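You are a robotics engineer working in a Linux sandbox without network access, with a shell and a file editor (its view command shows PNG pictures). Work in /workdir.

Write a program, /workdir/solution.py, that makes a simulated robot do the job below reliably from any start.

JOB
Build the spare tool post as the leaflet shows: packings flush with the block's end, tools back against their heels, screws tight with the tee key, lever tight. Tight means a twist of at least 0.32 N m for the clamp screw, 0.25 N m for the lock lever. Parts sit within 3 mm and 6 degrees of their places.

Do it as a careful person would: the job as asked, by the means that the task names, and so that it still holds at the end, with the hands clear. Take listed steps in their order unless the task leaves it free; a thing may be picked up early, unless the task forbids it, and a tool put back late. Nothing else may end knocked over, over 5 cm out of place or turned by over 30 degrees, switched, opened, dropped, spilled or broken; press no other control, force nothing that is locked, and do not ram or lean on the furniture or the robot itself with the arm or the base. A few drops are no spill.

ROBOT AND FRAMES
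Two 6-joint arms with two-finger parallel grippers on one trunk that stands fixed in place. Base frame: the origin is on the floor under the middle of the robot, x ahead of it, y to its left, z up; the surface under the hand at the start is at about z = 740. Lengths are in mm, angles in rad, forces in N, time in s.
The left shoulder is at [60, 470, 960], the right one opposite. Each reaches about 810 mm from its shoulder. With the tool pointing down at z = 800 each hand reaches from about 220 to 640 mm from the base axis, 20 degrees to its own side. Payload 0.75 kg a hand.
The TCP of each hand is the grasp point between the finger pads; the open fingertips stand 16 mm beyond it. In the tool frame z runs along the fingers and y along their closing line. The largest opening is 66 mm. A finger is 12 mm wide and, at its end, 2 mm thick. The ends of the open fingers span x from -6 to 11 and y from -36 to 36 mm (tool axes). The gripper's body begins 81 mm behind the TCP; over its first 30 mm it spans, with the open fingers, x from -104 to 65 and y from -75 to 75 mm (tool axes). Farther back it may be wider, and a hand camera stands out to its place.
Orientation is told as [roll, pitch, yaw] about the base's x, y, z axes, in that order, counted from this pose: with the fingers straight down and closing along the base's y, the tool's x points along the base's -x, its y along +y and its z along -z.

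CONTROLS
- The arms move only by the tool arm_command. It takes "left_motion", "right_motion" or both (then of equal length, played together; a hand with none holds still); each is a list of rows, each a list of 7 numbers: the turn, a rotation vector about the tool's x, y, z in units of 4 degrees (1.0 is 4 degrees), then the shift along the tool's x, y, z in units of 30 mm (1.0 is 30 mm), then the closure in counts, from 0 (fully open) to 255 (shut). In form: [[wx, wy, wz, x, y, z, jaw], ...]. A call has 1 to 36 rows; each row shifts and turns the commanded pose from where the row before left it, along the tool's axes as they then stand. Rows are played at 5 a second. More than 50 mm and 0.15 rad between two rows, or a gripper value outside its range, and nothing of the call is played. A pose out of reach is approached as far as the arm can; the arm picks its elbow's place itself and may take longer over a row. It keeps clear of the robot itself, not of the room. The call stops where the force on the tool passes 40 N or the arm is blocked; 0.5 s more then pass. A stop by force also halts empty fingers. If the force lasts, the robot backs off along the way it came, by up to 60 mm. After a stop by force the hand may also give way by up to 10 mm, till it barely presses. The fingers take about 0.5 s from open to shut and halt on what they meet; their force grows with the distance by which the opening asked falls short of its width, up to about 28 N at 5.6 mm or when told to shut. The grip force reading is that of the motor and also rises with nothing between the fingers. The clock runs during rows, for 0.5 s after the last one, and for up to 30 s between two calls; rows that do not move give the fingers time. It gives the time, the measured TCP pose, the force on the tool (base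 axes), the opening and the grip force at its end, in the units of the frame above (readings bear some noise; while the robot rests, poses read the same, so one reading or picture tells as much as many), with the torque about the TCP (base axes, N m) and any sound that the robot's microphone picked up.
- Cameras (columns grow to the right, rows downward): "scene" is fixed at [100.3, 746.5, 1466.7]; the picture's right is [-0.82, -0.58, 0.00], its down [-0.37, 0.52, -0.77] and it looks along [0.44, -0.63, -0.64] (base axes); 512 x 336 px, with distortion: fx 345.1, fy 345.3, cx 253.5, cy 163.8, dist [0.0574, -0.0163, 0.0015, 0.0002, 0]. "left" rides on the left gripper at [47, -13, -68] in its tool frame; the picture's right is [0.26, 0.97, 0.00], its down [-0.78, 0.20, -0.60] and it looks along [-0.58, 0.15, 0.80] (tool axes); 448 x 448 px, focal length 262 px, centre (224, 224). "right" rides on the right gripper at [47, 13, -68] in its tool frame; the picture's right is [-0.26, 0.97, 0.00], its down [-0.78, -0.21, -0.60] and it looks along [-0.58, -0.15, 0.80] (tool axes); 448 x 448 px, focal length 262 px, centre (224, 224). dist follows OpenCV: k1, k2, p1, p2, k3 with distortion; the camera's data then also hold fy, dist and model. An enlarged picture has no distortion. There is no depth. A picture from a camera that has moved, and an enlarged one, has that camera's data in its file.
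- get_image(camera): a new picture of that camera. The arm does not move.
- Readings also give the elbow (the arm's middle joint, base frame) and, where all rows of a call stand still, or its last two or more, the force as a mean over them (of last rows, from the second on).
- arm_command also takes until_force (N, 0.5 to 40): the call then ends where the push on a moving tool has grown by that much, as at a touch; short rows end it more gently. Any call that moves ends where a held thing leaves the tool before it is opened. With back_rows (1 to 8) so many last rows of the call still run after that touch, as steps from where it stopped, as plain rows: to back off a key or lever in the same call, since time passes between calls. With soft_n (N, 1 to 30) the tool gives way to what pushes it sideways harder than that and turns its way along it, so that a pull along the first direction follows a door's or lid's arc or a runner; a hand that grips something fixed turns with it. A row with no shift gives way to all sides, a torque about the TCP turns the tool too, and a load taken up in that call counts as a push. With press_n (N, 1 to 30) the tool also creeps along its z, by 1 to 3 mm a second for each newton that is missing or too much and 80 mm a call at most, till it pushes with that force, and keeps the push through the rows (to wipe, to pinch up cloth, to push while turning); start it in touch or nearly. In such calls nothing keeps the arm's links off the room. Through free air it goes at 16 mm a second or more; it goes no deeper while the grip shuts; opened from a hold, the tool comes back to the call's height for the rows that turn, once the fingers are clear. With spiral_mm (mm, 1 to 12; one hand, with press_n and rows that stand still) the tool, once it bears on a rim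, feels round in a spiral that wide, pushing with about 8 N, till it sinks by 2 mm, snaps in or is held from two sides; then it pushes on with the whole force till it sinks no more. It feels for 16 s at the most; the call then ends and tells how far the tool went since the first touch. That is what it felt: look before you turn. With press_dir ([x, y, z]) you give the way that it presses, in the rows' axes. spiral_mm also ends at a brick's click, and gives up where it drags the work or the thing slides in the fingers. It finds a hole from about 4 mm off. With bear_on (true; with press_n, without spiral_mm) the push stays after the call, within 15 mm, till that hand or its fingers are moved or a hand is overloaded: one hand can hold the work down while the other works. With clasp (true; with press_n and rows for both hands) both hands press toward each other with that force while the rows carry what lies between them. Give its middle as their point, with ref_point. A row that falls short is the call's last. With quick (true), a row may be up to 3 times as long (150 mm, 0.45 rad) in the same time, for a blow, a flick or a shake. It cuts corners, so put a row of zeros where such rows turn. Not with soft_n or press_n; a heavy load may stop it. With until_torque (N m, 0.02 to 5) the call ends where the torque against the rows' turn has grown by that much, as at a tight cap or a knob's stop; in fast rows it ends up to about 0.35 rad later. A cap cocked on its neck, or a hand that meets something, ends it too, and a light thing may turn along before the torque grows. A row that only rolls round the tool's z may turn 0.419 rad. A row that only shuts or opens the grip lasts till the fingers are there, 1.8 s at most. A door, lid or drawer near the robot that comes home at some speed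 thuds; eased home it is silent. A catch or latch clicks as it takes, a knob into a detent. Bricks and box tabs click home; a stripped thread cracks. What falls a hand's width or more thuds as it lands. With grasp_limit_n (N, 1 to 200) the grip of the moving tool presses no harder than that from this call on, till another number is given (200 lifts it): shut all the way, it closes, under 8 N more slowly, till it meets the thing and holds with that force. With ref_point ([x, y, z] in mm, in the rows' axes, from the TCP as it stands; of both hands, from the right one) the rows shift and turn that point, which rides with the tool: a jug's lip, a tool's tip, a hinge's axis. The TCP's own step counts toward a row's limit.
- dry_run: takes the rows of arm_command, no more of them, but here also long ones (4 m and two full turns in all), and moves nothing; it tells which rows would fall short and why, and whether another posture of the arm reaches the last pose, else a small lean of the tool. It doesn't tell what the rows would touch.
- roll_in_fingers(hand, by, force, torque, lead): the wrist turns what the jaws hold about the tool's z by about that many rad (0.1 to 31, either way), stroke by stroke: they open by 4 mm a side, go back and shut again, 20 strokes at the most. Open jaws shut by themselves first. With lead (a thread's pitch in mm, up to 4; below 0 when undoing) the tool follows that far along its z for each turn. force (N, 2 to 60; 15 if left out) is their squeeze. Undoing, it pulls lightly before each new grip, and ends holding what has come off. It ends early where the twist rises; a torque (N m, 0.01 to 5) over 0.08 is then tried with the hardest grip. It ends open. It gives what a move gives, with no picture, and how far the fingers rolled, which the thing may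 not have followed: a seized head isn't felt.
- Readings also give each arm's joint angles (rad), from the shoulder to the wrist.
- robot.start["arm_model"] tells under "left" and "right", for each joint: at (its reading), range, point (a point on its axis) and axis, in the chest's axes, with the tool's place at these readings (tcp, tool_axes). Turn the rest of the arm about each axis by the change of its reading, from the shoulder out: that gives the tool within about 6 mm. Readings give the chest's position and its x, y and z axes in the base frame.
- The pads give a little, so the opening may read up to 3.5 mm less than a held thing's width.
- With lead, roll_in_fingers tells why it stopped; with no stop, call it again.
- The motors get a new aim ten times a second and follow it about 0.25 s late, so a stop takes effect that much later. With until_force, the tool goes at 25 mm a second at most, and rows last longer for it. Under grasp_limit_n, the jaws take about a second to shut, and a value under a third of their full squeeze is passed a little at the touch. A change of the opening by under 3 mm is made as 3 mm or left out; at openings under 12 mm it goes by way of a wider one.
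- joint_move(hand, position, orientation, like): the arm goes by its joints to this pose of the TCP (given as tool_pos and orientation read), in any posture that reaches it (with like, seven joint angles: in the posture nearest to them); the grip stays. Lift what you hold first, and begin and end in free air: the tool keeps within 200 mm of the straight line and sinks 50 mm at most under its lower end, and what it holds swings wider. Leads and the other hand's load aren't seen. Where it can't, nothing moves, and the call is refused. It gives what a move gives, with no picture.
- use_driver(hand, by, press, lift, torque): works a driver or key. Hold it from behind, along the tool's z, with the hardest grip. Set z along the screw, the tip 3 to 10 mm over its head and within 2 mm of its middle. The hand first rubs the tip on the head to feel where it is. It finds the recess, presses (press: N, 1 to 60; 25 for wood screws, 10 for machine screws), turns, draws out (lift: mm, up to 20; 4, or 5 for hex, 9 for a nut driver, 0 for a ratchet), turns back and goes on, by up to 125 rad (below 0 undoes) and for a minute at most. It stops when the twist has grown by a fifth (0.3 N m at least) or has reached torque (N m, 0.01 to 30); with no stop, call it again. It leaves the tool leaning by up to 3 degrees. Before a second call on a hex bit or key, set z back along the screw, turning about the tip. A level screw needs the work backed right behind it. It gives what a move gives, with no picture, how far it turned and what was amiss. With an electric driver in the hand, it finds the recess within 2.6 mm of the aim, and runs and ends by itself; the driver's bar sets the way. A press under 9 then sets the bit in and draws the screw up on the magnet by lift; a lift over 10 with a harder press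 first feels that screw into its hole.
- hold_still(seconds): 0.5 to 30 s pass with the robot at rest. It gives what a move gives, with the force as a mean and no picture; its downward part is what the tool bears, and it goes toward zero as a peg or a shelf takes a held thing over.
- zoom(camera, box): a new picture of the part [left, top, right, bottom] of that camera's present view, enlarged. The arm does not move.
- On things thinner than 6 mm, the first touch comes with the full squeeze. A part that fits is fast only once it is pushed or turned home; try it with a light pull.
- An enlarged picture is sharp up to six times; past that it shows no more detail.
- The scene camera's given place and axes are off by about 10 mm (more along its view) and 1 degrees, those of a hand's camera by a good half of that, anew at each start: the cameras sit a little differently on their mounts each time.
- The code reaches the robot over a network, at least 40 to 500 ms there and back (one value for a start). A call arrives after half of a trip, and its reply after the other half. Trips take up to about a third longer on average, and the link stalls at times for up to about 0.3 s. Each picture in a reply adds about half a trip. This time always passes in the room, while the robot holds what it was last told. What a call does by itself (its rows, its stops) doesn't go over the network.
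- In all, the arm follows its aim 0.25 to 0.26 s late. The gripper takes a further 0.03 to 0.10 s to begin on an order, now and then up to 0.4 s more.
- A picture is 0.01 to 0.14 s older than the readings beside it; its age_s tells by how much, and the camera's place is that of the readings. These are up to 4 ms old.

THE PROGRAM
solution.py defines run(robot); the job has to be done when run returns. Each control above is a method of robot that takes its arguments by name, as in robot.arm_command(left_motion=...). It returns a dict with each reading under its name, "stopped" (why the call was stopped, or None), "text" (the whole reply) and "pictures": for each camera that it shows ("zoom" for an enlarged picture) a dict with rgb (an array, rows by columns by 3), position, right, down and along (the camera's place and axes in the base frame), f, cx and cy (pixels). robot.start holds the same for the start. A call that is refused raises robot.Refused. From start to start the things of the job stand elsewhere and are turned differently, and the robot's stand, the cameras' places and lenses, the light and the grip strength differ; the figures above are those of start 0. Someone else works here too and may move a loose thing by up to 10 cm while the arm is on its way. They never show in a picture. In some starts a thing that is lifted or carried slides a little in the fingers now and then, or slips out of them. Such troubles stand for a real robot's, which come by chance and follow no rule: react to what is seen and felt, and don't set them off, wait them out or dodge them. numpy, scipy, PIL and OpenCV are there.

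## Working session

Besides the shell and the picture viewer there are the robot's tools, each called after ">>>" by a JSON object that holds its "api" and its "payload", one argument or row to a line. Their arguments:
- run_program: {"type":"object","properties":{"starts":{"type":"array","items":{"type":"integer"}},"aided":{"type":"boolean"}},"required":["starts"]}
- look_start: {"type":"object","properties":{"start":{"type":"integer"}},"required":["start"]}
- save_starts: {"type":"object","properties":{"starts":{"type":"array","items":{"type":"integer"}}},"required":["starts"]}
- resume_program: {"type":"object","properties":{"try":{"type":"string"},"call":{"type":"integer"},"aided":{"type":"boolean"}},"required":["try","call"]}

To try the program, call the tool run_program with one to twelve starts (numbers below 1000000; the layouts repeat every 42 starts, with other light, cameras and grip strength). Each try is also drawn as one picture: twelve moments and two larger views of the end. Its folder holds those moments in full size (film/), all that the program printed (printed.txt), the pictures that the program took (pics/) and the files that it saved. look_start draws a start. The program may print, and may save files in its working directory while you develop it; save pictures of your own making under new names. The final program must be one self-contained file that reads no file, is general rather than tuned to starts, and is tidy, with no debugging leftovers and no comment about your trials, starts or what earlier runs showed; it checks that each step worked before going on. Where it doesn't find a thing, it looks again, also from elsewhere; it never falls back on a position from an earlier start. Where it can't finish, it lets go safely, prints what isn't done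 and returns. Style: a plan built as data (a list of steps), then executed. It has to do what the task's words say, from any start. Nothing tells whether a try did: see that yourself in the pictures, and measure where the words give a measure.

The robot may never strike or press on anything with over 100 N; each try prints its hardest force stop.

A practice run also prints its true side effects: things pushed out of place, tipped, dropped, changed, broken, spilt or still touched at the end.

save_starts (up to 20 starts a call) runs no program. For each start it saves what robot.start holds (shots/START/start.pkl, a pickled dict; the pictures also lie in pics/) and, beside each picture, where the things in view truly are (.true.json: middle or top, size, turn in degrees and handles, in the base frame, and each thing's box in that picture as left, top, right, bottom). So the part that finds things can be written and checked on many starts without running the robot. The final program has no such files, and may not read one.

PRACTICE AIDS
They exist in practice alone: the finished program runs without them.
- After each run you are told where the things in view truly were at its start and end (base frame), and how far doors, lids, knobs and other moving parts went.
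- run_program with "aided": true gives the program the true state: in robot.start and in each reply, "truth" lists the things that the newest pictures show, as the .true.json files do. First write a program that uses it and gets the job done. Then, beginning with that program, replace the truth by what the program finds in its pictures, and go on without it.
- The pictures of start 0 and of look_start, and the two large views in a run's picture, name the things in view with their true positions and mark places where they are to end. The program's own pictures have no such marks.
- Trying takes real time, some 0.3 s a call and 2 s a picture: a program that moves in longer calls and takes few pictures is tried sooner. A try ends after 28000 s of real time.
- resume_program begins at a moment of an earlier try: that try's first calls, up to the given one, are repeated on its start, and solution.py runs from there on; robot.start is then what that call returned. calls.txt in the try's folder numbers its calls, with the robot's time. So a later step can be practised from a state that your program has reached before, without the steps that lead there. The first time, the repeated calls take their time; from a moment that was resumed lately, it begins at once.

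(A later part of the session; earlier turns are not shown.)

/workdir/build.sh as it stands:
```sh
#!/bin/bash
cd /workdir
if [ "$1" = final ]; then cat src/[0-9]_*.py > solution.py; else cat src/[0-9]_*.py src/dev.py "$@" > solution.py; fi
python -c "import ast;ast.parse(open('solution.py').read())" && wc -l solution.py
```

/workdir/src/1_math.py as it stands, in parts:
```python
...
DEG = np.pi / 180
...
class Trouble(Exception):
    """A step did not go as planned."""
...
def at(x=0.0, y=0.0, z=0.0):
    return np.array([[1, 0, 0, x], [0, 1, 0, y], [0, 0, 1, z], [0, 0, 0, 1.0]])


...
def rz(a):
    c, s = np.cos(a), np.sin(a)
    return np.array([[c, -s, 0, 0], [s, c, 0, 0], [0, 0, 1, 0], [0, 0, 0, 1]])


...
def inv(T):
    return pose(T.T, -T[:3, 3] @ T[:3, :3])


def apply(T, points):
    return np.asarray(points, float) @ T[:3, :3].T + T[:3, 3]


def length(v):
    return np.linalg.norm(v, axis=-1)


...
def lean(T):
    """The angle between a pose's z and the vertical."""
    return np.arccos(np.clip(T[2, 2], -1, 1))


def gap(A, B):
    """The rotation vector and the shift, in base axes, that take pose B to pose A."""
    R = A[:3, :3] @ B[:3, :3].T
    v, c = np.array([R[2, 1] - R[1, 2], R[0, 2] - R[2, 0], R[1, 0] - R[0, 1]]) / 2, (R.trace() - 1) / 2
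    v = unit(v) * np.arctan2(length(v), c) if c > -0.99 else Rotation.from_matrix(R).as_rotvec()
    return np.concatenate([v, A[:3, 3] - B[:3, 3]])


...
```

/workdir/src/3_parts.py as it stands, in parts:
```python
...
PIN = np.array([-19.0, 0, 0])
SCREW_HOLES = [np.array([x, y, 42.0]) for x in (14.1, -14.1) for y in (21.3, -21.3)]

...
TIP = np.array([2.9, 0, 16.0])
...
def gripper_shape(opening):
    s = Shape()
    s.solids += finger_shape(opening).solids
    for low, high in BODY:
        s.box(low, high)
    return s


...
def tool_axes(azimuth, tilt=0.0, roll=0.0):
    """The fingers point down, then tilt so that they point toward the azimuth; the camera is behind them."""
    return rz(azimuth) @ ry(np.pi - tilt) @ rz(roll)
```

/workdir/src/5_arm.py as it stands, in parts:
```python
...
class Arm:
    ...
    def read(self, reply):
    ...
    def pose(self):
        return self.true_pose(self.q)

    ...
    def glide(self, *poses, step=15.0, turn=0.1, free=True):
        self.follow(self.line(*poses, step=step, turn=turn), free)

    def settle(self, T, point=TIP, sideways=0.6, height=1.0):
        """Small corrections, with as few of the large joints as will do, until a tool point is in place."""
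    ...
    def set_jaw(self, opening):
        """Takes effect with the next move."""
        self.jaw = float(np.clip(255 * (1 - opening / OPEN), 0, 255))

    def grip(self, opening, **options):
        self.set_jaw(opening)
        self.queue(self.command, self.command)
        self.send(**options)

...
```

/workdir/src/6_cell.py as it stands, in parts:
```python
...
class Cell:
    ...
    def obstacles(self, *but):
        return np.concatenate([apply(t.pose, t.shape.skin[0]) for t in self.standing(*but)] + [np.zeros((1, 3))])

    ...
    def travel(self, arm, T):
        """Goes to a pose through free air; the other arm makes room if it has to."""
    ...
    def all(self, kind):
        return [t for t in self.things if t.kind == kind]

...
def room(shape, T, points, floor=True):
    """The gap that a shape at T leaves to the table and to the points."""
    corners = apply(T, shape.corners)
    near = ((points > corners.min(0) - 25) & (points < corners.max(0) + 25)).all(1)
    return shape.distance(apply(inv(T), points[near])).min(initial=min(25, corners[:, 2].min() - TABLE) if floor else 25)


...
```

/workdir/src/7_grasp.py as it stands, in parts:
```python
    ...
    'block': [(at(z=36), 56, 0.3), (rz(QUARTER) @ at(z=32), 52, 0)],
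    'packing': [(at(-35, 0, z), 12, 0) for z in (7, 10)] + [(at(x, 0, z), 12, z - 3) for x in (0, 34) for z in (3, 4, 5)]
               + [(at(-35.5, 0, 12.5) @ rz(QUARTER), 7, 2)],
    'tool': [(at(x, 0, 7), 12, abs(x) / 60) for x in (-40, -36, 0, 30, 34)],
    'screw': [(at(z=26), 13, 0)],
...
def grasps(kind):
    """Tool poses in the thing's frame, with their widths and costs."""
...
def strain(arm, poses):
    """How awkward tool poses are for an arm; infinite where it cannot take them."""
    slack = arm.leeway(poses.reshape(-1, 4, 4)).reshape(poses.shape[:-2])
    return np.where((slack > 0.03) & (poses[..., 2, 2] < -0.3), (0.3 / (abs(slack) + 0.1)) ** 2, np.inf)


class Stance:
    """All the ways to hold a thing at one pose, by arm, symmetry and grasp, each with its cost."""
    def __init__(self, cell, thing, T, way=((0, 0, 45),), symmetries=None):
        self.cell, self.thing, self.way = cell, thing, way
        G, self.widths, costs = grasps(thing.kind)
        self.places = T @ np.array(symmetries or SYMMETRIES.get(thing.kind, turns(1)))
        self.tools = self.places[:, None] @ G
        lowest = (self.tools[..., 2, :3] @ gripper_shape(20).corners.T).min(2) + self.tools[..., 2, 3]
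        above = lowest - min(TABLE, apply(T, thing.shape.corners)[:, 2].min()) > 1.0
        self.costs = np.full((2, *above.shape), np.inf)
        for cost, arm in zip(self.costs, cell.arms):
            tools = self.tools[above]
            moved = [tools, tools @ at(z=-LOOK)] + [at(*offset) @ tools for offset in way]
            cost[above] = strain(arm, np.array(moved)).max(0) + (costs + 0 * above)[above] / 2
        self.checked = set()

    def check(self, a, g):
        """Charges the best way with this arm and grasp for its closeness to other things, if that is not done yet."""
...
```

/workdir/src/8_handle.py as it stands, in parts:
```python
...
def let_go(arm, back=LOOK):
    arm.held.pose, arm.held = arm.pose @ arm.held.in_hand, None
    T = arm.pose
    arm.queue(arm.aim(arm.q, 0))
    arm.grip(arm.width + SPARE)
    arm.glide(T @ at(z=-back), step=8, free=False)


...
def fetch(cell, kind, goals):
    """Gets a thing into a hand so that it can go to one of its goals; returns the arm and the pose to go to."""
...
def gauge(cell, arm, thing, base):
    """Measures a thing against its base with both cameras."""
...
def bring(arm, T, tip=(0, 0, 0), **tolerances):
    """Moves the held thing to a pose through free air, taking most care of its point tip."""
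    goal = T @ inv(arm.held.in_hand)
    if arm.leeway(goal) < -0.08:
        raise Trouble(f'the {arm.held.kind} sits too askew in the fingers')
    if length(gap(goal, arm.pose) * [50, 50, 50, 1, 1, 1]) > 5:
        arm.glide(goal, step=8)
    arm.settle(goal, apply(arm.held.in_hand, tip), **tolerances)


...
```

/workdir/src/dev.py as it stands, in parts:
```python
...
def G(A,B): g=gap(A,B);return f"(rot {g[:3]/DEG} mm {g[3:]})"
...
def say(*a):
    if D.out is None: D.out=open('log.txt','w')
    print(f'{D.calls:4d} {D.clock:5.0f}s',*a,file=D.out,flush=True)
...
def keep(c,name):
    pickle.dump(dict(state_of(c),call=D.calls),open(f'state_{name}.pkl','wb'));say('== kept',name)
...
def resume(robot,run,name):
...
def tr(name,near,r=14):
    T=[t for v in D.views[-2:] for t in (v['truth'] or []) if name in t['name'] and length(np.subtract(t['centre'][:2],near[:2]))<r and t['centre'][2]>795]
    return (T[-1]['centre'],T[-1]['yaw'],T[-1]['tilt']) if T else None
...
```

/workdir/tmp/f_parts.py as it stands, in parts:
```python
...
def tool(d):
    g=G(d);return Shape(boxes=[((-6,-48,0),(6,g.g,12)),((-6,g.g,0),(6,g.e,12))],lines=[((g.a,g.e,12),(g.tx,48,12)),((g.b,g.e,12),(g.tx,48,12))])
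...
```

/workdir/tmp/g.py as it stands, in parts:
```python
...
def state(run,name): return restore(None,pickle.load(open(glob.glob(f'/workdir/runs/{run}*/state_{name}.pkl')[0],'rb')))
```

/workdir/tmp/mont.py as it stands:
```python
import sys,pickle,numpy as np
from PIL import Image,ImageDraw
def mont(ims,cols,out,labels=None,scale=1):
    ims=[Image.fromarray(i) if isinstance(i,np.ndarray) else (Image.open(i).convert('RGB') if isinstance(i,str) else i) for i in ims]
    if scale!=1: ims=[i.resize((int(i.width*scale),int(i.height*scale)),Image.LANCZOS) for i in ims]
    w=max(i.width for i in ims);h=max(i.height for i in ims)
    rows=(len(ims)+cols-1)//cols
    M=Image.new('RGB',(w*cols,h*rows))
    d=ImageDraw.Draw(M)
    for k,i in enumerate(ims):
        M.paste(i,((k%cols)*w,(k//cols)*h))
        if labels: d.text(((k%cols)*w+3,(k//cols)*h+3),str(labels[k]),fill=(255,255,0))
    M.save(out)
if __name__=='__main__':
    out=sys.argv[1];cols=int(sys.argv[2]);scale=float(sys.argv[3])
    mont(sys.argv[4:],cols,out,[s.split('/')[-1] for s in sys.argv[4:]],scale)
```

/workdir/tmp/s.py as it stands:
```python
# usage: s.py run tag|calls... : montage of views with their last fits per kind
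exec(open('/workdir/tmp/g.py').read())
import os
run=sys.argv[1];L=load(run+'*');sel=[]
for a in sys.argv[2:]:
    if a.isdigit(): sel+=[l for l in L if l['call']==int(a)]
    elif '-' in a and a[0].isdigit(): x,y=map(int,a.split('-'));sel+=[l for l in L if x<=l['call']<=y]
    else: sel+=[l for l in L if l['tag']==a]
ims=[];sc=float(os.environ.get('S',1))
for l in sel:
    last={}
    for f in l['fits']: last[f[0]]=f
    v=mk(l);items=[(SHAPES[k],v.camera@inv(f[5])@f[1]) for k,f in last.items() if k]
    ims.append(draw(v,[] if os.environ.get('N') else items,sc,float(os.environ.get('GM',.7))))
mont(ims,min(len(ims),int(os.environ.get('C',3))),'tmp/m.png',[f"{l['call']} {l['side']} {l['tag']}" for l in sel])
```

View /workdir/tmp/m.png

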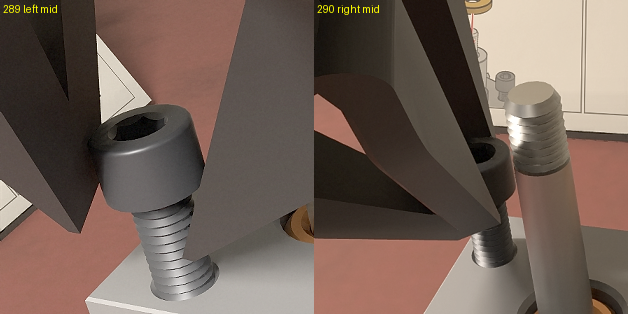

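```bash
cd /workdir && python - <<'E'
s=open('src/8_handle.py').read()
s+='''

def easiest(cell, thing, ways, opening, margin=2.0):
    """Of several ways, each a list of tool poses, the one that an arm takes most easily; and that arm."""
    points = cell.obstacles(thing)
    costs = [(strain(arm, np.array(way)).max(), a, k) for a, arm in enumerate(cell.arms) for k, way in enumerate(ways)]
    for cost, a, k in sorted(costs):
        if cost < np.inf and all(room(gripper_shape(opening), T, points) > margin for T in ways[k]):
            return cell.arms[a], k
    raise Trouble(f'no hand can get at the {thing.kind}')


def slide_in(cell, kind, place, short, lift):
    """Brings a packing or a tool into its slot from the side, so much short of its place."""
    block, side = cell.all('block')[0], np.sign(place[1, 3])
    ahead = 3 * (kind == 'tool' and side > 0)

    def seat(x=0, y=0, z=0):
        return block.pose @ at(x - short, y * side, z) @ place

    way = [(ahead, 26 * side, lift), (ahead, 0, lift)]
    arm, _ = fetch(cell, kind, lambda t: [Stance(cell, t, seat(), way)])
    thing = arm.held
    cell.travel(arm, seat(ahead, 28, lift + 3) @ inv(thing.in_hand))
    for _ in range(6):
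        gauge(cell, arm, thing, block)
        off = gap(seat(ahead, 17, lift), thing.pose)
        say('   beside', kind, off[:3] / DEG, off[3:])
        bring(arm, seat(ahead, 17, lift), height=0.7)
        if length(off[:3]) < 1.5 * DEG and abs(off[5]) < 2:
            arm.glide(seat(ahead, 1, lift) @ inv(thing.in_hand), step=3, free=False)
            gauge(cell, arm, thing, block)
            say('   inside', G(thing.pose, seat(ahead, 1, lift)))
            if length(gap(seat(ahead, 1, lift), thing.pose)[3:]) < 4:
                break
            bring(arm, seat(ahead, 20, lift))
    else:
        raise Trouble(f'the {kind} does not go into its slot')
    bring(arm, seat(0, 0.3, lift / 2))
    arm.glide(seat(0, 0.3, -0.7) @ inv(thing.in_hand), step=2, free=False)
    let_go(arm)
    thing.mounted = True
    gauge(cell, arm, thing, block)
    say('   released', G(thing.pose, seat()), tr(kind, thing.middle), tr('block', block.middle))
    return thing


def push_flush(cell, packing, place):
    """Pushes a packing on with one fingertip until the other one meets the block's end."""
    block = cell.all('block')[0]
    for _ in range(4):
        short = apply(inv(block.pose @ place), packing.pose[:3, 3])[0]
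        if short < 0.8:
            return
        ways = [[block.pose @ at(-26 - back, -15, 12.4) @ tool_axes(0, tilt * DEG) @ at(2.1, 0, -16)
                 for back in (short + 12, short + 4, 3)] for tilt in range(35, 70, 5)]
        arm, k = easiest(cell, packing, ways, 14)
        arm.set_jaw(14)
        cell.travel(arm, ways[k][0])
        gauge(cell, arm, packing, block)
        arm.glide(ways[k][1], step=5)
        arm.settle(ways[k][1], height=0.6)
        arm.glide(at(4) @ ways[k][2], step=2.5, free=False)
        arm.glide(at(-20, 0, 15) @ ways[k][2], free=False)
        gauge(cell, arm, packing, block)
        say('   pushed', G(packing.pose, block.pose @ place), tr('packing', packing.middle), tr('block', block.middle))
    raise Trouble('the packing does not end flush with the block')


def push_to_heel(cell, tool, packing):
    """Takes a tool by the last of its shank and slides it back against its packing's heel."""
    block = cell.all('block')[0]
    for _ in range(4):
        short = apply(inv(packing.pose), tool.pose[:3, 3])[0] - 16
        if short < 0.8:
            return
        holds = [at(32, 0, 8) @ tool_axes(np.pi, tilt * DEG) @ at(2.1, 0, -16) for tilt in range(35, 70, 5)]
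        arm, k = easiest(cell, tool, [[tool.pose @ at(x) @ G for x in (12, 0, -short)] for G in holds], 18, 1.0)
        arm.set_jaw(20)
        cell.travel(arm, tool.pose @ at(12) @ holds[k])
        gauge(cell, arm, tool, block)
        arm.glide(tool.pose @ holds[k], step=4)
        arm.settle(tool.pose @ holds[k])
        arm.grip(8)
        goal = pose(arm.pose, arm.pose[:3, 3] - (short + 0.2) * tool.pose[:3, 0])
        arm.glide(goal, step=2, free=False)
        say('   slid', short, G(arm.pose, goal), arm.opening)
        tool.pose = tool.pose @ at(-short)
        arm.grip(20)
        arm.glide(at(-20, 0, 15) @ arm.pose, free=False)
        gauge(cell, arm, tool, block)
        gauge(cell, arm, packing, block)
        say('   pushed', G(tool.pose, packing.pose @ at(16, 0, 5)), tr('tool', tool.middle), tr('packing', packing.middle))
    raise Trouble('the tool does not meet its heel')
'''
s=s.replace("* [50, 50","* [50, 50").replace("[tool.pose @ at(x) @ G for x in (12, 0, -short)] for G in holds","[tool.pose @ at(x) @ H for x in (12, 0, -short)] for H in holds")
open('src/8_handle.py','w').write(s)
s=open('src/3_parts.py').read()
s=s.replace("SCREW_HOLES =","PACKING_PLACES = [rz(turn) @ at(-13, 21.3, 9.7) for turn in (0, np.pi)]\nON_PACKING = at(16, 0, 5)\nSCREW_HOLES =")
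open('src/3_parts.py','w').write(s)
s=open('src/7_grasp.py').read()
s=s.replace("for x in (-40, -36, 0, 30, 34)","for x in (-42, 0, 30)")
open('src/7_grasp.py','w').write(s)
E
cat > exp/x8.py <<'E'
def experiment(robot):
    c=resume(robot,'020_start0','block');c.arms[0].lead=np.array([-3,-3,-4,5,-1,-7])/1000
    B=c.all('block')[0]
    if B.pose[0,0]<0: B.pose=B.pose@rz(np.pi)
    p0=slide_in(c,'packing',PACKING_PLACES[0],0,4);keep(c,'p0')
    p1=slide_in(c,'packing',PACKING_PLACES[1],20,4);keep(c,'p1')
    push_flush(c,p1,PACKING_PLACES[1]);keep(c,'flush')
    t0=slide_in(c,'tool',inv(B.pose)@p0.pose@ON_PACKING,0,2.3);keep(c,'t0')
    t1=slide_in(c,'tool',inv(B.pose)@p1.pose@ON_PACKING,8,2.3);keep(c,'t1')
    push_to_heel(c,t1,p1);keep(c,'tools')
E
./build.sh exp/x8.py
```

```text
1652 solution.py
```

>>> {"api": "resume_program", "payload": {
  "try": "020_start0",
  "call": 206,
  "aided": true
}}

```text
start 0: the program ran to its end; ended at 582 s after 40 calls; force stops 0; side effects: none; picture: runs/025_start0/film.png
truly, at the start (base frame, mm): bronze pivot sleeve middle [442.0, 23.0, 764.0], turned 88.0 degrees; seating ring middle [723.0, 318.0, 744.0], turned 32.0 degrees; slotted tool block middle [529.0, 233.0, 761.0], turned 90.0 degrees; heeled packing middle [431.0, 447.0, 748.0], turned -113.0 degrees; green lathe tool middle [679.0, 426.0, 746.0], turned -100.0 degrees; heeled packing middle [402.0, 303.0, 748.0], turned 177.0 degrees; green lathe tool middle [540.0, 388.0, 746.0], turned -107.0 degrees; tall post collar middle [542.0, -382.0, 754.0], turned 34.0 degrees; brass thrust washer middle [659.0, -107.0, 762.0], turned -126.0 degrees; clamp screw middle [412.0, -49.0, 745.0], turned -64.0 degrees; clamp screw middle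 [546.0, -171.0, 745.0], turned -115.0 degrees; clamp screw middle [367.0, -268.0, 745.0], turned 87.0 degrees; clamp screw middle [370.0, -354.0, 745.0], turned 96.0 degrees; lock lever middle [650.0, -264.0, 751.0], turned -16.0 degrees; screw block middle [450.0, -280.0, 751.0], turned -90.0 degrees; washer peg middle [659.0, -107.0, 752.0], turned -126.0 degrees
truly, at the end (base frame, mm): bronze pivot sleeve middle [560.0, 30.0, 818.0], turned 119.0 degrees; seating ring middle [560.0, 30.0, 798.0], turned -90.0 degrees; slotted tool block middle [560.0, 30.0, 823.0], turned 90.0 degrees; heeled packing middle [431.0, 447.0, 748.0], turned -113.0 degrees; green lathe tool middle [679.0, 426.0, 746.0], turned -100.0 degrees; heeled packing middle [548.0, 51.0, 820.0], turned -89.0 degrees; green lathe tool middle [540.0, 388.0, 746.0], turned -107.0 degrees; tall post collar middle [542.0, -382.0, 754.0], turned 34.0 degrees; brass thrust washer middle [659.0, -107.0, 762.0], turned -126.0 degrees; clamp screw middle [412.0, -49.0, 745.0], turned -64.0 degrees; lock lever middle [650.0, -264.0, 751.0], turned -16.0 degrees; packing rest middle [450.0, 360.0, 747.0], turned -90.0 degrees; washer peg middle [659.0, -107.0, 752.0], turned -126.0 degrees; screw block middle [450.0, -280.0, 751.0], turned -90.0 degrees; tool post leaflet middle [870.0, -11.0, 873.0], turned -92.0 degrees; key block middle [690.0, -361.0, 757.0], turned -66.0 degrees
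```

```bash
cd /workdir && ./L | sed 's/\[\[(.slide[^)]*), (.block[^)]*), /[[/'
```

```text
/workdir/runs/025_start0
 210 508s inspect packing True [397.0 303.8 740.2 | 1.5 -1.4 -93.4] (rot [-0.93 0.57 -0.42] mm [-0.02 -0.46 0.37])
 220 533s take packing left moved (rot [0.89 0.01 0.22] mm [-0.21 -0.69 -0.49]) opening 11.2 of 12 tilt 23 score 0.78
 224 542s gauge [[('block', 0.79, 168), ('packing', 0.86, 101)], [('slide', 0.81, 135), ('block', 0.72, 617), ('block', 0.79, 443), ('packing', 0.86, 101)]]
 224 542s beside packing [ 0.7 -0.15 0.58] [ -0.6 -12.23 -8.11]
 231 553s gauge [[('block', 0.82, 113), ('packing', 0.8, 163)], [('slide', 0.8, 134), ('block', 0.78, 559), ('block', 0.81, 443), ('packing', 0.8, 163)]]
 231 553s beside packing [ 0.2 -0.24 0.3 ] [ 0.2 -0.14 0.09]
 234 557s gauge [[('block', 0.75, 168), ('packing', 0.76, 146)], [('slide', 0.79, 132), ('block', 0.78, 610), ('block', 0.79, 442), ('packing', 0.76, 146)]]
 234 557s inside (rot [-0.1 -0.42 -0.03] mm [1.84 0.03 0.46])
 242 570s gauge [[('block', 0.73, 259), ('packing', 0.74, 240)], [('slide', 0.79, 131), ('block', 0.73, 699), ('block', 0.8, 439), ('packing', 0.74, 240)]]
 242 570s released (rot [-0.09 0.06 0.61] mm [ 0.75 -0.32 0.08]) ([548.0, 51.0, 820.0], -89.0, 0) ([560.0, 30.0, 823.0], 90.0, 0)
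 242 570s == kept p0
 246 581s inspect packing True [425.4 448.6 740.0 | 0.5 -0.2 -22.7] (rot [-1.77 0.94 0.29] mm [-0.22 -0.45 0.33])
 246 581s Traceback (most recent call last):
 File "solution.py", line 1600, in run
 try: experiment(robot)
 ~~~~~~~~~~^^^^^^^
 File "solution.py", line 1648, in experiment
 p1=slide_in(c,'packing',PACKING_PLACES[1],20,4);keep(c,'p1')
 File "solution.py", line 1457, in slide_in
 arm, _ = fetch(cell, kind, lambda t: [Stance(cell, t, seat(), way)])
 ~~~~~^^^^^^^^^^^^^^^^^^^^^^^^^^^^^^^^^^^^^^^^^^^^^^^^^^^^^^
 File "solution.py", line 1323, in fetch
 arm, g, T, end = plan_transfer(cell, thing, stances := goals(thing))
 ~~~~~~~~~~~~~^^^^^^^^^^^^^^^^^^^^^^^^^^^^^^^^^^^^^^
 File "solution.py", line 1251, in plan_transfer
 raise Trouble(f'there is no way to take the {thing.kind} to its place')
<run_path>.Trouble: there is no way to take the packing to its place

 246 581s real 56 cpu 6
```

```bash
cd /workdir && cat > tmp/t.py <<'E'
exec(open('/workdir/tmp/g.py').read())
c=state('025','p0');B=c.all('block')[0];th=[t for t in c.all('packing') if not t.mounted][0]
G=grasps('packing')[0]
st=Stance(c,th,th.pose)
for short in (20,25):
  g=Stance(c,th,B.pose@at(-short)@PACKING_PLACES[1],[(0,-26,4),(0,0,4)])
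  for a in (0,1):
    for k in np.flatnonzero(np.isfinite(g.costs[a,0])):
        c0=g.costs[a,0,k];g.check(a,k);st.check(a,k)
        print(short,a,k,apply(G[k]@at(z=-2),TIP),round(180-lean(G[k])/DEG),G[k][:3,2].round(1),round(c0,1),round(g.costs[a,0,k],1),round(st.costs[a,0,k],1))
E
python tmp/t.py
```

```text
20 0 128 [0. 0. 3.] 52 [-0.8  0.  -0.6] 4.9 inf inf
20 0 129 [0. 0. 3.] 60 [-0.9  0.  -0.5] 5.0 inf inf
20 0 140 [0. 0. 3.] 60 [-0.9  0.  -0.5] 4.8 inf inf
20 0 141 [0. 0. 3.] 52 [-0.8  0.  -0.6] 5.1 inf inf
20 0 182 [0. 0. 4.] 52 [-0.8  0.  -0.6] 5.2 inf inf
20 0 183 [0. 0. 4.] 60 [-0.9  0.  -0.5] 5.4 inf inf
20 0 194 [0. 0. 4.] 60 [-0.9  0.  -0.5] 5.2 inf inf
20 0 195 [0. 0. 4.] 52 [-0.8  0.  -0.6] 5.5 inf inf
20 0 236 [0. 0. 5.] 52 [-0.8  0.  -0.6] 5.6 inf inf
20 0 237 [0. 0. 5.] 60 [-0.9  0.  -0.5] 5.7 inf inf
20 0 248 [0. 0. 5.] 60 [-0.9  0.  -0.5] 5.6 inf inf
20 0 249 [0. 0. 5.] 52 [-0.8  0.  -0.6] 5.8 inf inf
20 0 288 [34.  0.  3.] 38 [-0.6  0.  -0.8] 2.8 3.5 inf
20 0 289 [34.  0.  3.] 45 [-0.7  0.  -0.7] 1.9 2.6 inf
20 0 290 [34.  0.  3.] 52 [-0.8  0.  -0.6] 1.8 2.5 inf
20 0 291 [34.  0.  3.] 60 [-0.9  0.  -0.5] 2.0 2.7 inf
20 0 292 [34.  0.  3.] 68 [-0.9  0.  -0.4] 2.8 3.5 inf
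20 0 301 [34.  0.  3.] 68 [-0.9  0.  -0.4] 2.6 3.2 inf
20 0 302 [34.  0.  3.] 60 [-0.9  0.  -0.5] 2.0 2.6 inf
20 0 303 [34.  0.  3.] 52 [-0.8  0.  -0.6] 1.8 2.4 inf
20 0 304 [34.  0.  3.] 45 [-0.7  0.  -0.7] 2.0 2.6 inf
20 0 305 [34.  0.  3.] 38 [-0.6  0.  -0.8] 4.3 5.0 inf
20 0 342 [34.  0.  4.] 38 [-0.6  0.  -0.8] 3.3 4.0 inf
20 0 343 [34.  0.  4.] 45 [-0.7  0.  -0.7] 2.4 3.0 inf
20 0 344 [34.  0.  4.] 52 [-0.8  0.  -0.6] 2.3 2.9 inf
20 0 345 [34.  0.  4.] 60 [-0.9  0.  -0.5] 2.5 3.2 inf
20 0 346 [34.  0.  4.] 68 [-0.9  0.  -0.4] 3.3 3.9 inf
20 0 355 [34.  0.  4.] 68 [-0.9  0.  -0.4] 3.0 3.6 inf
20 0 356 [34.  0.  4.] 60 [-0.9  0.  -0.5] 2.4 3.1 inf
20 0 357 [34.  0.  4.] 52 [-0.8  0.  -0.6] 2.2 2.9 inf
20 0 358 [34.  0.  4.] 45 [-0.7  0.  -0.7] 2.4 3.1 inf
20 0 359 [34.  0.  4.] 38 [-0.6  0.  -0.8] 4.9 5.5 inf
20 0 396 [34.  0.  5.] 38 [-0.6  0.  -0.8] 3.8 4.5 inf
20 0 397 [34.  0.  5.] 45 [-0.7  0.  -0.7] 2.8 3.6 inf
20 0 398 [34.  0.  5.] 52 [-0.8  0.  -0.6] 2.7 3.4 inf
20 0 399 [34.  0.  5.] 60 [-0.9  0.  -0.5] 3.0 3.6 inf
20 0 400 [34.  0.  5.] 68 [-0.9  0.  -0.4] 3.7 4.3 inf
20 0 409 [34.  0.  5.] 68 [-0.9  0.  -0.4] 3.5 4.1 inf
20 0 410 [34.  0.  5.] 60 [-0.9  0.  -0.5] 2.9 3.5 inf
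20 0 411 [34.  0.  5.] 52 [-0.8  0.  -0.6] 2.7 3.4 inf
20 0 412 [34.  0.  5.] 45 [-0.7  0.  -0.7] 2.9 3.6 inf
20 0 413 [34.  0.  5.] 38 [-0.6  0.  -0.8] 5.4 6.1 inf
20 1 127 [0. 0. 3.] 45 [-0.7  0.  -0.7] 3.9 inf inf
20 1 128 [0. 0. 3.] 52 [-0.8  0.  -0.6] 3.0 inf inf
20 1 129 [0. 0. 3.] 60 [-0.9  0.  -0.5] 3.2 inf inf
20 1 130 [0. 0. 3.] 68 [-0.9  0.  -0.4] 4.6 inf inf
20 1 139 [0. 0. 3.] 68 [-0.9  0.  -0.4] 4.1 inf inf
20 1 140 [0. 0. 3.] 60 [-0.9  0.  -0.5] 3.1 inf inf
20 1 141 [0. 0. 3.] 52 [-0.8  0.  -0.6] 3.1 inf inf
20 1 142 [0. 0. 3.] 45 [-0.7  0.  -0.7] 4.4 inf inf
20 1 181 [0. 0. 4.] 45 [-0.7  0.  -0.7] 4.3 inf inf
20 1 182 [0. 0. 4.] 52 [-0.8  0.  -0.6] 3.4 inf inf
20 1 183 [0. 0. 4.] 60 [-0.9  0.  -0.5] 3.6 inf inf
20 1 184 [0. 0. 4.] 68 [-0.9  0.  -0.4] 4.9 inf inf
20 1 193 [0. 0. 4.] 68 [-0.9  0.  -0.4] 4.5 inf inf
20 1 194 [0. 0. 4.] 60 [-0.9  0.  -0.5] 3.5 inf inf
20 1 195 [0. 0. 4.] 52 [-0.8  0.  -0.6] 3.5 inf inf
20 1 196 [0. 0. 4.] 45 [-0.7  0.  -0.7] 4.8 inf inf
20 1 235 [0. 0. 5.] 45 [-0.7  0.  -0.7] 4.7 inf inf
20 1 236 [0. 0. 5.] 52 [-0.8  0.  -0.6] 3.9 inf inf
20 1 237 [0. 0. 5.] 60 [-0.9  0.  -0.5] 4.1 inf inf
20 1 238 [0. 0. 5.] 68 [-0.9  0.  -0.4] 5.3 inf inf
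20 1 247 [0. 0. 5.] 68 [-0.9  0.  -0.4] 4.9 inf inf
20 1 248 [0. 0. 5.] 60 [-0.9  0.  -0.5] 4.0 inf inf
20 1 249 [0. 0. 5.] 52 [-0.8  0.  -0.6] 3.9 inf inf
20 1 250 [0. 0. 5.] 45 [-0.7  0.  -0.7] 5.2 inf inf
20 1 288 [34.  0.  3.] 38 [-0.6  0.  -0.8] 1.8 2.5 inf
20 1 289 [34.  0.  3.] 45 [-0.7  0.  -0.7] 1.4 2.1 inf
20 1 290 [34.  0.  3.] 52 [-0.8  0.  -0.6] 1.4 2.1 inf
20 1 291 [34.  0.  3.] 60 [-0.9  0.  -0.5] 1.6 2.2 inf
20 1 292 [34.  0.  3.] 68 [-0.9  0.  -0.4] 2.1 2.7 inf
20 1 301 [34.  0.  3.] 68 [-0.9  0.  -0.4] 2.0 2.6 inf
20 1 302 [34.  0.  3.] 60 [-0.9  0.  -0.5] 1.5 2.1 inf
20 1 303 [34.  0.  3.] 52 [-0.8  0.  -0.6] 1.4 2.0 inf
20 1 304 [34.  0.  3.] 45 [-0.7  0.  -0.7] 1.4 2.1 inf
20 1 305 [34.  0.  3.] 38 [-0.6  0.  -0.8] 1.9 2.6 inf
20 1 342 [34.  0.  4.] 38 [-0.6  0.  -0.8] 2.2 3.0 inf
20 1 343 [34.  0.  4.] 45 [-0.7  0.  -0.7] 1.9 2.6 inf
20 1 344 [34.  0.  4.] 52 [-0.8  0.  -0.6] 1.9 2.5 inf
20 1 345 [34.  0.  4.] 60 [-0.9  0.  -0.5] 2.0 2.7 inf
20 1 346 [34.  0.  4.] 68 [-0.9  0.  -0.4] 2.6 3.2 inf
20 1 355 [34.  0.  4.] 68 [-0.9  0.  -0.4] 2.4 3.0 inf
20 1 356 [34.  0.  4.] 60 [-0.9  0.  -0.5] 2.0 2.6 inf
20 1 357 [34.  0.  4.] 52 [-0.8  0.  -0.6] 1.8 2.5 inf
20 1 358 [34.  0.  4.] 45 [-0.7  0.  -0.7] 1.9 2.6 inf
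20 1 359 [34.  0.  4.] 38 [-0.6  0.  -0.8] 2.4 3.1 inf
20 1 396 [34.  0.  5.] 38 [-0.6  0.  -0.8] 2.7 3.4 inf
20 1 397 [34.  0.  5.] 45 [-0.7  0.  -0.7] 2.4 3.1 inf
20 1 398 [34.  0.  5.] 52 [-0.8  0.  -0.6] 2.3 3.0 inf
20 1 399 [34.  0.  5.] 60 [-0.9  0.  -0.5] 2.5 3.2 inf
20 1 400 [34.  0.  5.] 68 [-0.9  0.  -0.4] 3.0 3.7 inf
20 1 409 [34.  0.  5.] 68 [-0.9  0.  -0.4] 2.9 3.5 inf
20 1 410 [34.  0.  5.] 60 [-0.9  0.  -0.5] 2.5 3.1 inf
20 1 411 [34.  0.  5.] 52 [-0.8  0.  -0.6] 2.3 3.0 inf
20 1 412 [34.  0.  5.] 45 [-0.7  0.  -0.7] 2.4 3.1 inf
20 1 413 [34.  0.  5.] 38 [-0.6  0.  -0.8] 2.9 3.5 inf
25 0 128 [0. 0. 3.] 52 [-0.8  0.  -0.6] 3.9 inf inf
25 0 129 [0. 0. 3.] 60 [-0.9  0.  -0.5] 4.2 inf inf
25 0 140 [0. 0. 3.] 60 [-0.9  0.  -0.5] 4.0 inf inf
25 0 141 [0. 0. 3.] 52 [-0.8  0.  -0.6] 4.1 inf inf
25 0 182 [0. 0. 4.] 52 [-0.8  0.  -0.6] 4.3 inf inf
25 0 183 [0. 0. 4.] 60 [-0.9  0.  -0.5] 4.6 inf inf
25 0 194 [0. 0. 4.] 60 [-0.9  0.  -0.5] 4.4 inf inf
25 0 195 [0. 0. 4.] 52 [-0.8  0.  -0.6] 4.5 inf inf
25 0 236 [0. 0. 5.] 52 [-0.8  0.  -0.6] 4.8 inf inf
25 0 237 [0. 0. 5.] 60 [-0.9  0.  -0.5] 5.0 inf inf
25 0 247 [0. 0. 5.] 68 [-0.9  0.  -0.4] 6.2 inf inf
25 0 248 [0. 0. 5.] 60 [-0.9  0.  -0.5] 4.8 inf inf
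25 0 249 [0. 0. 5.] 52 [-0.8  0.  -0.6] 4.9 inf inf
25 0 288 [34.  0.  3.] 38 [-0.6  0.  -0.8] 2.2 2.7 inf
25 0 289 [34.  0.  3.] 45 [-0.7  0.  -0.7] 1.7 2.2 inf
25 0 290 [34.  0.  3.] 52 [-0.8  0.  -0.6] 1.6 2.1 inf
25 0 291 [34.  0.  3.] 60 [-0.9  0.  -0.5] 1.9 2.3 inf
25 0 292 [34.  0.  3.] 68 [-0.9  0.  -0.4] 2.6 3.0 inf
25 0 301 [34.  0.  3.] 68 [-0.9  0.  -0.4] 2.4 2.8 inf
25 0 302 [34.  0.  3.] 60 [-0.9  0.  -0.5] 1.8 2.2 inf
25 0 303 [34.  0.  3.] 52 [-0.8  0.  -0.6] 1.6 2.1 inf
25 0 304 [34.  0.  3.] 45 [-0.7  0.  -0.7] 1.7 2.2 inf
25 0 305 [34.  0.  3.] 38 [-0.6  0.  -0.8] 2.8 3.2 inf
25 0 342 [34.  0.  4.] 38 [-0.6  0.  -0.8] 2.7 3.2 inf
25 0 343 [34.  0.  4.] 45 [-0.7  0.  -0.7] 2.2 2.6 inf
25 0 344 [34.  0.  4.] 52 [-0.8  0.  -0.6] 2.1 2.6 inf
25 0 345 [34.  0.  4.] 60 [-0.9  0.  -0.5] 2.3 2.8 inf
25 0 346 [34.  0.  4.] 68 [-0.9  0.  -0.4] 3.0 3.5 inf
25 0 355 [34.  0.  4.] 68 [-0.9  0.  -0.4] 2.8 3.2 inf
25 0 356 [34.  0.  4.] 60 [-0.9  0.  -0.5] 2.3 2.7 inf
25 0 357 [34.  0.  4.] 52 [-0.8  0.  -0.6] 2.1 2.5 inf
25 0 358 [34.  0.  4.] 45 [-0.7  0.  -0.7] 2.2 2.7 inf
25 0 359 [34.  0.  4.] 38 [-0.6  0.  -0.8] 3.3 3.7 inf
25 0 396 [34.  0.  5.] 38 [-0.6  0.  -0.8] 3.2 3.6 inf
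25 0 397 [34.  0.  5.] 45 [-0.7  0.  -0.7] 2.6 3.1 inf
25 0 398 [34.  0.  5.] 52 [-0.8  0.  -0.6] 2.6 3.1 inf
25 0 399 [34.  0.  5.] 60 [-0.9  0.  -0.5] 2.8 3.3 inf
25 0 400 [34.  0.  5.] 68 [-0.9  0.  -0.4] 3.5 3.9 inf
25 0 409 [34.  0.  5.] 68 [-0.9  0.  -0.4] 3.3 3.7 inf
25 0 410 [34.  0.  5.] 60 [-0.9  0.  -0.5] 2.7 3.2 inf
25 0 411 [34.  0.  5.] 52 [-0.8  0.  -0.6] 2.6 3.0 inf
25 0 412 [34.  0.  5.] 45 [-0.7  0.  -0.7] 2.7 3.1 inf
25 0 413 [34.  0.  5.] 38 [-0.6  0.  -0.8] 3.8 4.3 inf
25 1 127 [0. 0. 3.] 45 [-0.7  0.  -0.7] 3.1 inf inf
25 1 128 [0. 0. 3.] 52 [-0.8  0.  -0.6] 2.6 inf inf
25 1 129 [0. 0. 3.] 60 [-0.9  0.  -0.5] 2.8 inf inf
25 1 130 [0. 0. 3.] 68 [-0.9  0.  -0.4] 3.9 inf inf
25 1 139 [0. 0. 3.] 68 [-0.9  0.  -0.4] 3.6 inf inf
25 1 140 [0. 0. 3.] 60 [-0.9  0.  -0.5] 2.7 inf inf
25 1 141 [0. 0. 3.] 52 [-0.8  0.  -0.6] 2.6 inf inf
25 1 142 [0. 0. 3.] 45 [-0.7  0.  -0.7] 3.4 inf inf
25 1 181 [0. 0. 4.] 45 [-0.7  0.  -0.7] 3.6 inf inf
25 1 182 [0. 0. 4.] 52 [-0.8  0.  -0.6] 3.0 inf inf
25 1 183 [0. 0. 4.] 60 [-0.9  0.  -0.5] 3.2 inf inf
25 1 184 [0. 0. 4.] 68 [-0.9  0.  -0.4] 4.3 inf inf
25 1 193 [0. 0. 4.] 68 [-0.9  0.  -0.4] 4.0 inf inf
25 1 194 [0. 0. 4.] 60 [-0.9  0.  -0.5] 3.1 inf inf
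25 1 195 [0. 0. 4.] 52 [-0.8  0.  -0.6] 3.1 inf inf
25 1 196 [0. 0. 4.] 45 [-0.7  0.  -0.7] 3.9 inf inf
25 1 235 [0. 0. 5.] 45 [-0.7  0.  -0.7] 4.0 inf inf
25 1 236 [0. 0. 5.] 52 [-0.8  0.  -0.6] 3.5 inf inf
25 1 237 [0. 0. 5.] 60 [-0.9  0.  -0.5] 3.7 inf inf
25 1 238 [0. 0. 5.] 68 [-0.9  0.  -0.4] 4.7 inf inf
25 1 247 [0. 0. 5.] 68 [-0.9  0.  -0.4] 4.4 inf inf
25 1 248 [0. 0. 5.] 60 [-0.9  0.  -0.5] 3.6 inf inf
25 1 249 [0. 0. 5.] 52 [-0.8  0.  -0.6] 3.5 inf inf
25 1 250 [0. 0. 5.] 45 [-0.7  0.  -0.7] 4.3 inf inf
25 1 288 [34.  0.  3.] 38 [-0.6  0.  -0.8] 1.6 2.0 inf
25 1 289 [34.  0.  3.] 45 [-0.7  0.  -0.7] 1.3 1.8 inf
25 1 290 [34.  0.  3.] 52 [-0.8  0.  -0.6] 1.3 1.8 inf
25 1 291 [34.  0.  3.] 60 [-0.9  0.  -0.5] 1.5 1.9 inf
25 1 292 [34.  0.  3.] 68 [-0.9  0.  -0.4] 2.0 2.4 inf
25 1 301 [34.  0.  3.] 68 [-0.9  0.  -0.4] 1.8 2.2 inf
25 1 302 [34.  0.  3.] 60 [-0.9  0.  -0.5] 1.4 1.8 inf
25 1 303 [34.  0.  3.] 52 [-0.8  0.  -0.6] 1.3 1.7 inf
25 1 304 [34.  0.  3.] 45 [-0.7  0.  -0.7] 1.3 1.8 inf
25 1 305 [34.  0.  3.] 38 [-0.6  0.  -0.8] 1.7 2.1 inf
25 1 342 [34.  0.  4.] 38 [-0.6  0.  -0.8] 2.0 2.5 inf
25 1 343 [34.  0.  4.] 45 [-0.7  0.  -0.7] 1.8 2.3 inf
25 1 344 [34.  0.  4.] 52 [-0.8  0.  -0.6] 1.8 2.2 inf
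25 1 345 [34.  0.  4.] 60 [-0.9  0.  -0.5] 1.9 2.4 inf
25 1 346 [34.  0.  4.] 68 [-0.9  0.  -0.4] 2.4 2.9 inf
25 1 355 [34.  0.  4.] 68 [-0.9  0.  -0.4] 2.3 2.7 inf
25 1 356 [34.  0.  4.] 60 [-0.9  0.  -0.5] 1.9 2.3 inf
25 1 357 [34.  0.  4.] 52 [-0.8  0.  -0.6] 1.7 2.2 inf
25 1 358 [34.  0.  4.] 45 [-0.7  0.  -0.7] 1.8 2.3 inf
25 1 359 [34.  0.  4.] 38 [-0.6  0.  -0.8] 2.2 2.6 inf
25 1 396 [34.  0.  5.] 38 [-0.6  0.  -0.8] 2.5 3.0 inf
25 1 397 [34.  0.  5.] 45 [-0.7  0.  -0.7] 2.2 2.7 inf
25 1 398 [34.  0.  5.] 52 [-0.8  0.  -0.6] 2.2 2.7 inf
25 1 399 [34.  0.  5.] 60 [-0.9  0.  -0.5] 2.4 2.9 inf
25 1 400 [34.  0.  5.] 68 [-0.9  0.  -0.4] 2.9 3.3 inf
25 1 409 [34.  0.  5.] 68 [-0.9  0.  -0.4] 2.7 3.2 inf
25 1 410 [34.  0.  5.] 60 [-0.9  0.  -0.5] 2.4 2.8 inf
25 1 411 [34.  0.  5.] 52 [-0.8  0.  -0.6] 2.2 2.7 inf
25 1 412 [34.  0.  5.] 45 [-0.7  0.  -0.7] 2.3 2.7 inf
25 1 413 [34.  0.  5.] 38 [-0.6  0.  -0.8] 2.6 3.1 inf
```

```bash
cd /workdir && python - <<'E'
s=open('src/7_grasp.py').read()
s=s.replace("[(at(x, 0, z), 12, z - 3) for x in (0, 34) for z in (3, 4, 5)]","[(at(x, 0, z), 12, z - 3) for x in (0, 33) for z in (3, 4, 5, 5.5, 6)]")
s=s.replace("[:, 2].min()) > 1.0","[:, 2].min()) > 0.7")
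open('src/7_grasp.py','w').write(s)
s=open('exp/x8.py').read()
s=s.replace("""    c=resume(robot,'020_start0','block');c.arms[0].lead=np.array([-3,-3,-4,5,-1,-7])/1000
""","""    c=resume(robot,'025_start0','p0');p0=[t for t in c.all('packing') if t.mounted][0]
""").replace("    p0=slide_in(c,'packing',PACKING_PLACES[0],0,4);keep(c,'p0')\n","")
open('exp/x8.py','w').write(s)
E
./build.sh exp/x8.py; cat > L <<'E'
#!/bin/bash
d=$(ls -d /workdir/runs/* | tail -1); [ -n "$1" ] && d=$(ls -d /workdir/runs/$1* | tail -1); echo $d; sed 's/np.float64(\([-0-9.e]*\))/\1/g; s/  */ /g' $d/log.txt | { [ -n "$A" ] && cat || grep -v ' gauge \[\[\|^ *[~^][~^]*$'; } | cut -c1-${W:-230}
E
```

```text
1651 solution.py
```

>>> {"api": "resume_program", "payload": {
  "try": "025_start0",
  "call": 242,
  "aided": true
}}

```text
start 0: the program ran to its end; ended at 724 s after 76 calls; force stops 0; side effects: none; picture: runs/026_start0/film.png
truly, at the start (base frame, mm): bronze pivot sleeve middle [442.0, 23.0, 764.0], turned 88.0 degrees; seating ring middle [723.0, 318.0, 744.0], turned 32.0 degrees; slotted tool block middle [529.0, 233.0, 761.0], turned 90.0 degrees; heeled packing middle [431.0, 447.0, 748.0], turned -113.0 degrees; green lathe tool middle [679.0, 426.0, 746.0], turned -100.0 degrees; heeled packing middle [402.0, 303.0, 748.0], turned 177.0 degrees; green lathe tool middle [540.0, 388.0, 746.0], turned -107.0 degrees; tall post collar middle [542.0, -382.0, 754.0], turned 34.0 degrees; brass thrust washer middle [659.0, -107.0, 762.0], turned -126.0 degrees; clamp screw middle [412.0, -49.0, 745.0], turned -64.0 degrees; clamp screw middle [546.0, -171.0, 745.0], turned -115.0 degrees; clamp screw middle [367.0, -268.0, 745.0], turned 87.0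 degrees; clamp screw middle [370.0, -354.0, 745.0], turned 96.0 degrees; lock lever middle [650.0, -264.0, 751.0], turned -16.0 degrees; screw block middle [450.0, -280.0, 751.0], turned -90.0 degrees; washer peg middle [659.0, -107.0, 752.0], turned -126.0 degrees
truly, at the end (base frame, mm): bronze pivot sleeve middle [560.0, 30.0, 818.0], turned 119.0 degrees; seating ring middle [560.0, 30.0, 798.0], turned -90.0 degrees; slotted tool block middle [561.0, 30.0, 823.0], turned 90.0 degrees; heeled packing middle [574.0, 9.0, 820.0], turned 91.0 degrees; green lathe tool middle [679.0, 426.0, 746.0], turned -100.0 degrees; heeled packing middle [548.0, 51.0, 820.0], turned -89.0 degrees; green lathe tool middle [540.0, 388.0, 746.0], turned -107.0 degrees; tall post collar middle [542.0, -382.0, 754.0], turned 34.0 degrees; brass thrust washer middle [659.0, -107.0, 762.0], turned -126.0 degrees; clamp screw middle [412.0, -49.0, 745.0], turned -64.0 degrees; lock lever middle [650.0, -264.0, 751.0], turned -16.0 degrees; washer peg middle [659.0, -107.0, 752.0], turned -126.0 degrees; screw block middle [450.0, -280.0, 751.0], turned -90.0 degrees; key block middle [690.0, -361.0, 757.0], turned -66.0 degrees; tool post leaflet middle [870.0, -11.0, 873.0], turned -92.0 degrees; packing rest middle [450.0, 360.0, 747.0], turned -90.0 degrees
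```

```bash
cd /workdir && ./L
```

```text
/workdir/runs/026_start0
 246 581s inspect packing True [426.0 448.5 738.8 | 0.4 -1.1 -22.8] (rot [-2.15 0.17 0.16] mm [ 0.4 -0.5 -0.89])
 258 607s take packing left moved (rot [0.86 0.42 0.07] mm [-1.06 0.39 -0.26]) opening 11.0 of 12 tilt 38 score 0.82
 264 628s beside packing [-0.66 -0.18 -1.01] [-1.71 10.28 -1.74]
 270 638s inside (rot [ 0.15 0.05 -0.05] mm [-0.47 0.85 -1.5 ])
 275 646s released (rot [-0.25 -0.52 -1.11] mm [-0.5 -0.02 0.22]) ([553.0, 9.0, 821.0], 90.0, 0) ([560.0, 30.0, 823.0], 90.0, 0)
 275 646s == kept p1
 286 670s pushed (rot [-0.33 -0.17 1.66] mm [-21.13 -0.19 0.05]) None ([561.0, 30.0, 823.0], 90.0, 0)
 295 685s pushed (rot [-0.23 0.23 2.12] mm [-21.04 0.05 0.06]) None ([561.0, 30.0, 823.0], 90.0, 0)
 307 705s pushed (rot [ 0.19 -0.04 1.92] mm [-21.19 -0.37 0.2 ]) None ([561.0, 30.0, 823.0], 90.0, 0)
 318 723s pushed (rot [-0.24 -0.25 1.42] mm [-18.59 0.09 0.03]) None ([561.0, 30.0, 823.0], 90.0, 0)
 318 723s Traceback (most recent call last):
 File "solution.py", line 1600, in run
 try: experiment(robot)
 File "solution.py", line 1648, in experiment
 push_flush(c,p1,PACKING_PLACES[1]);keep(c,'flush')
 File "solution.py", line 1502, in push_flush
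 raise Trouble('the packing does not end flush with the block')
<run_path>.Trouble: the packing does not end flush with the block

 318 723s real 144 cpu 7
```

```bash
cd /workdir && S=0.8 C=4 python tmp/s.py 026 263 264 269 270 274 275 285 286
```

```text
(no output)
```

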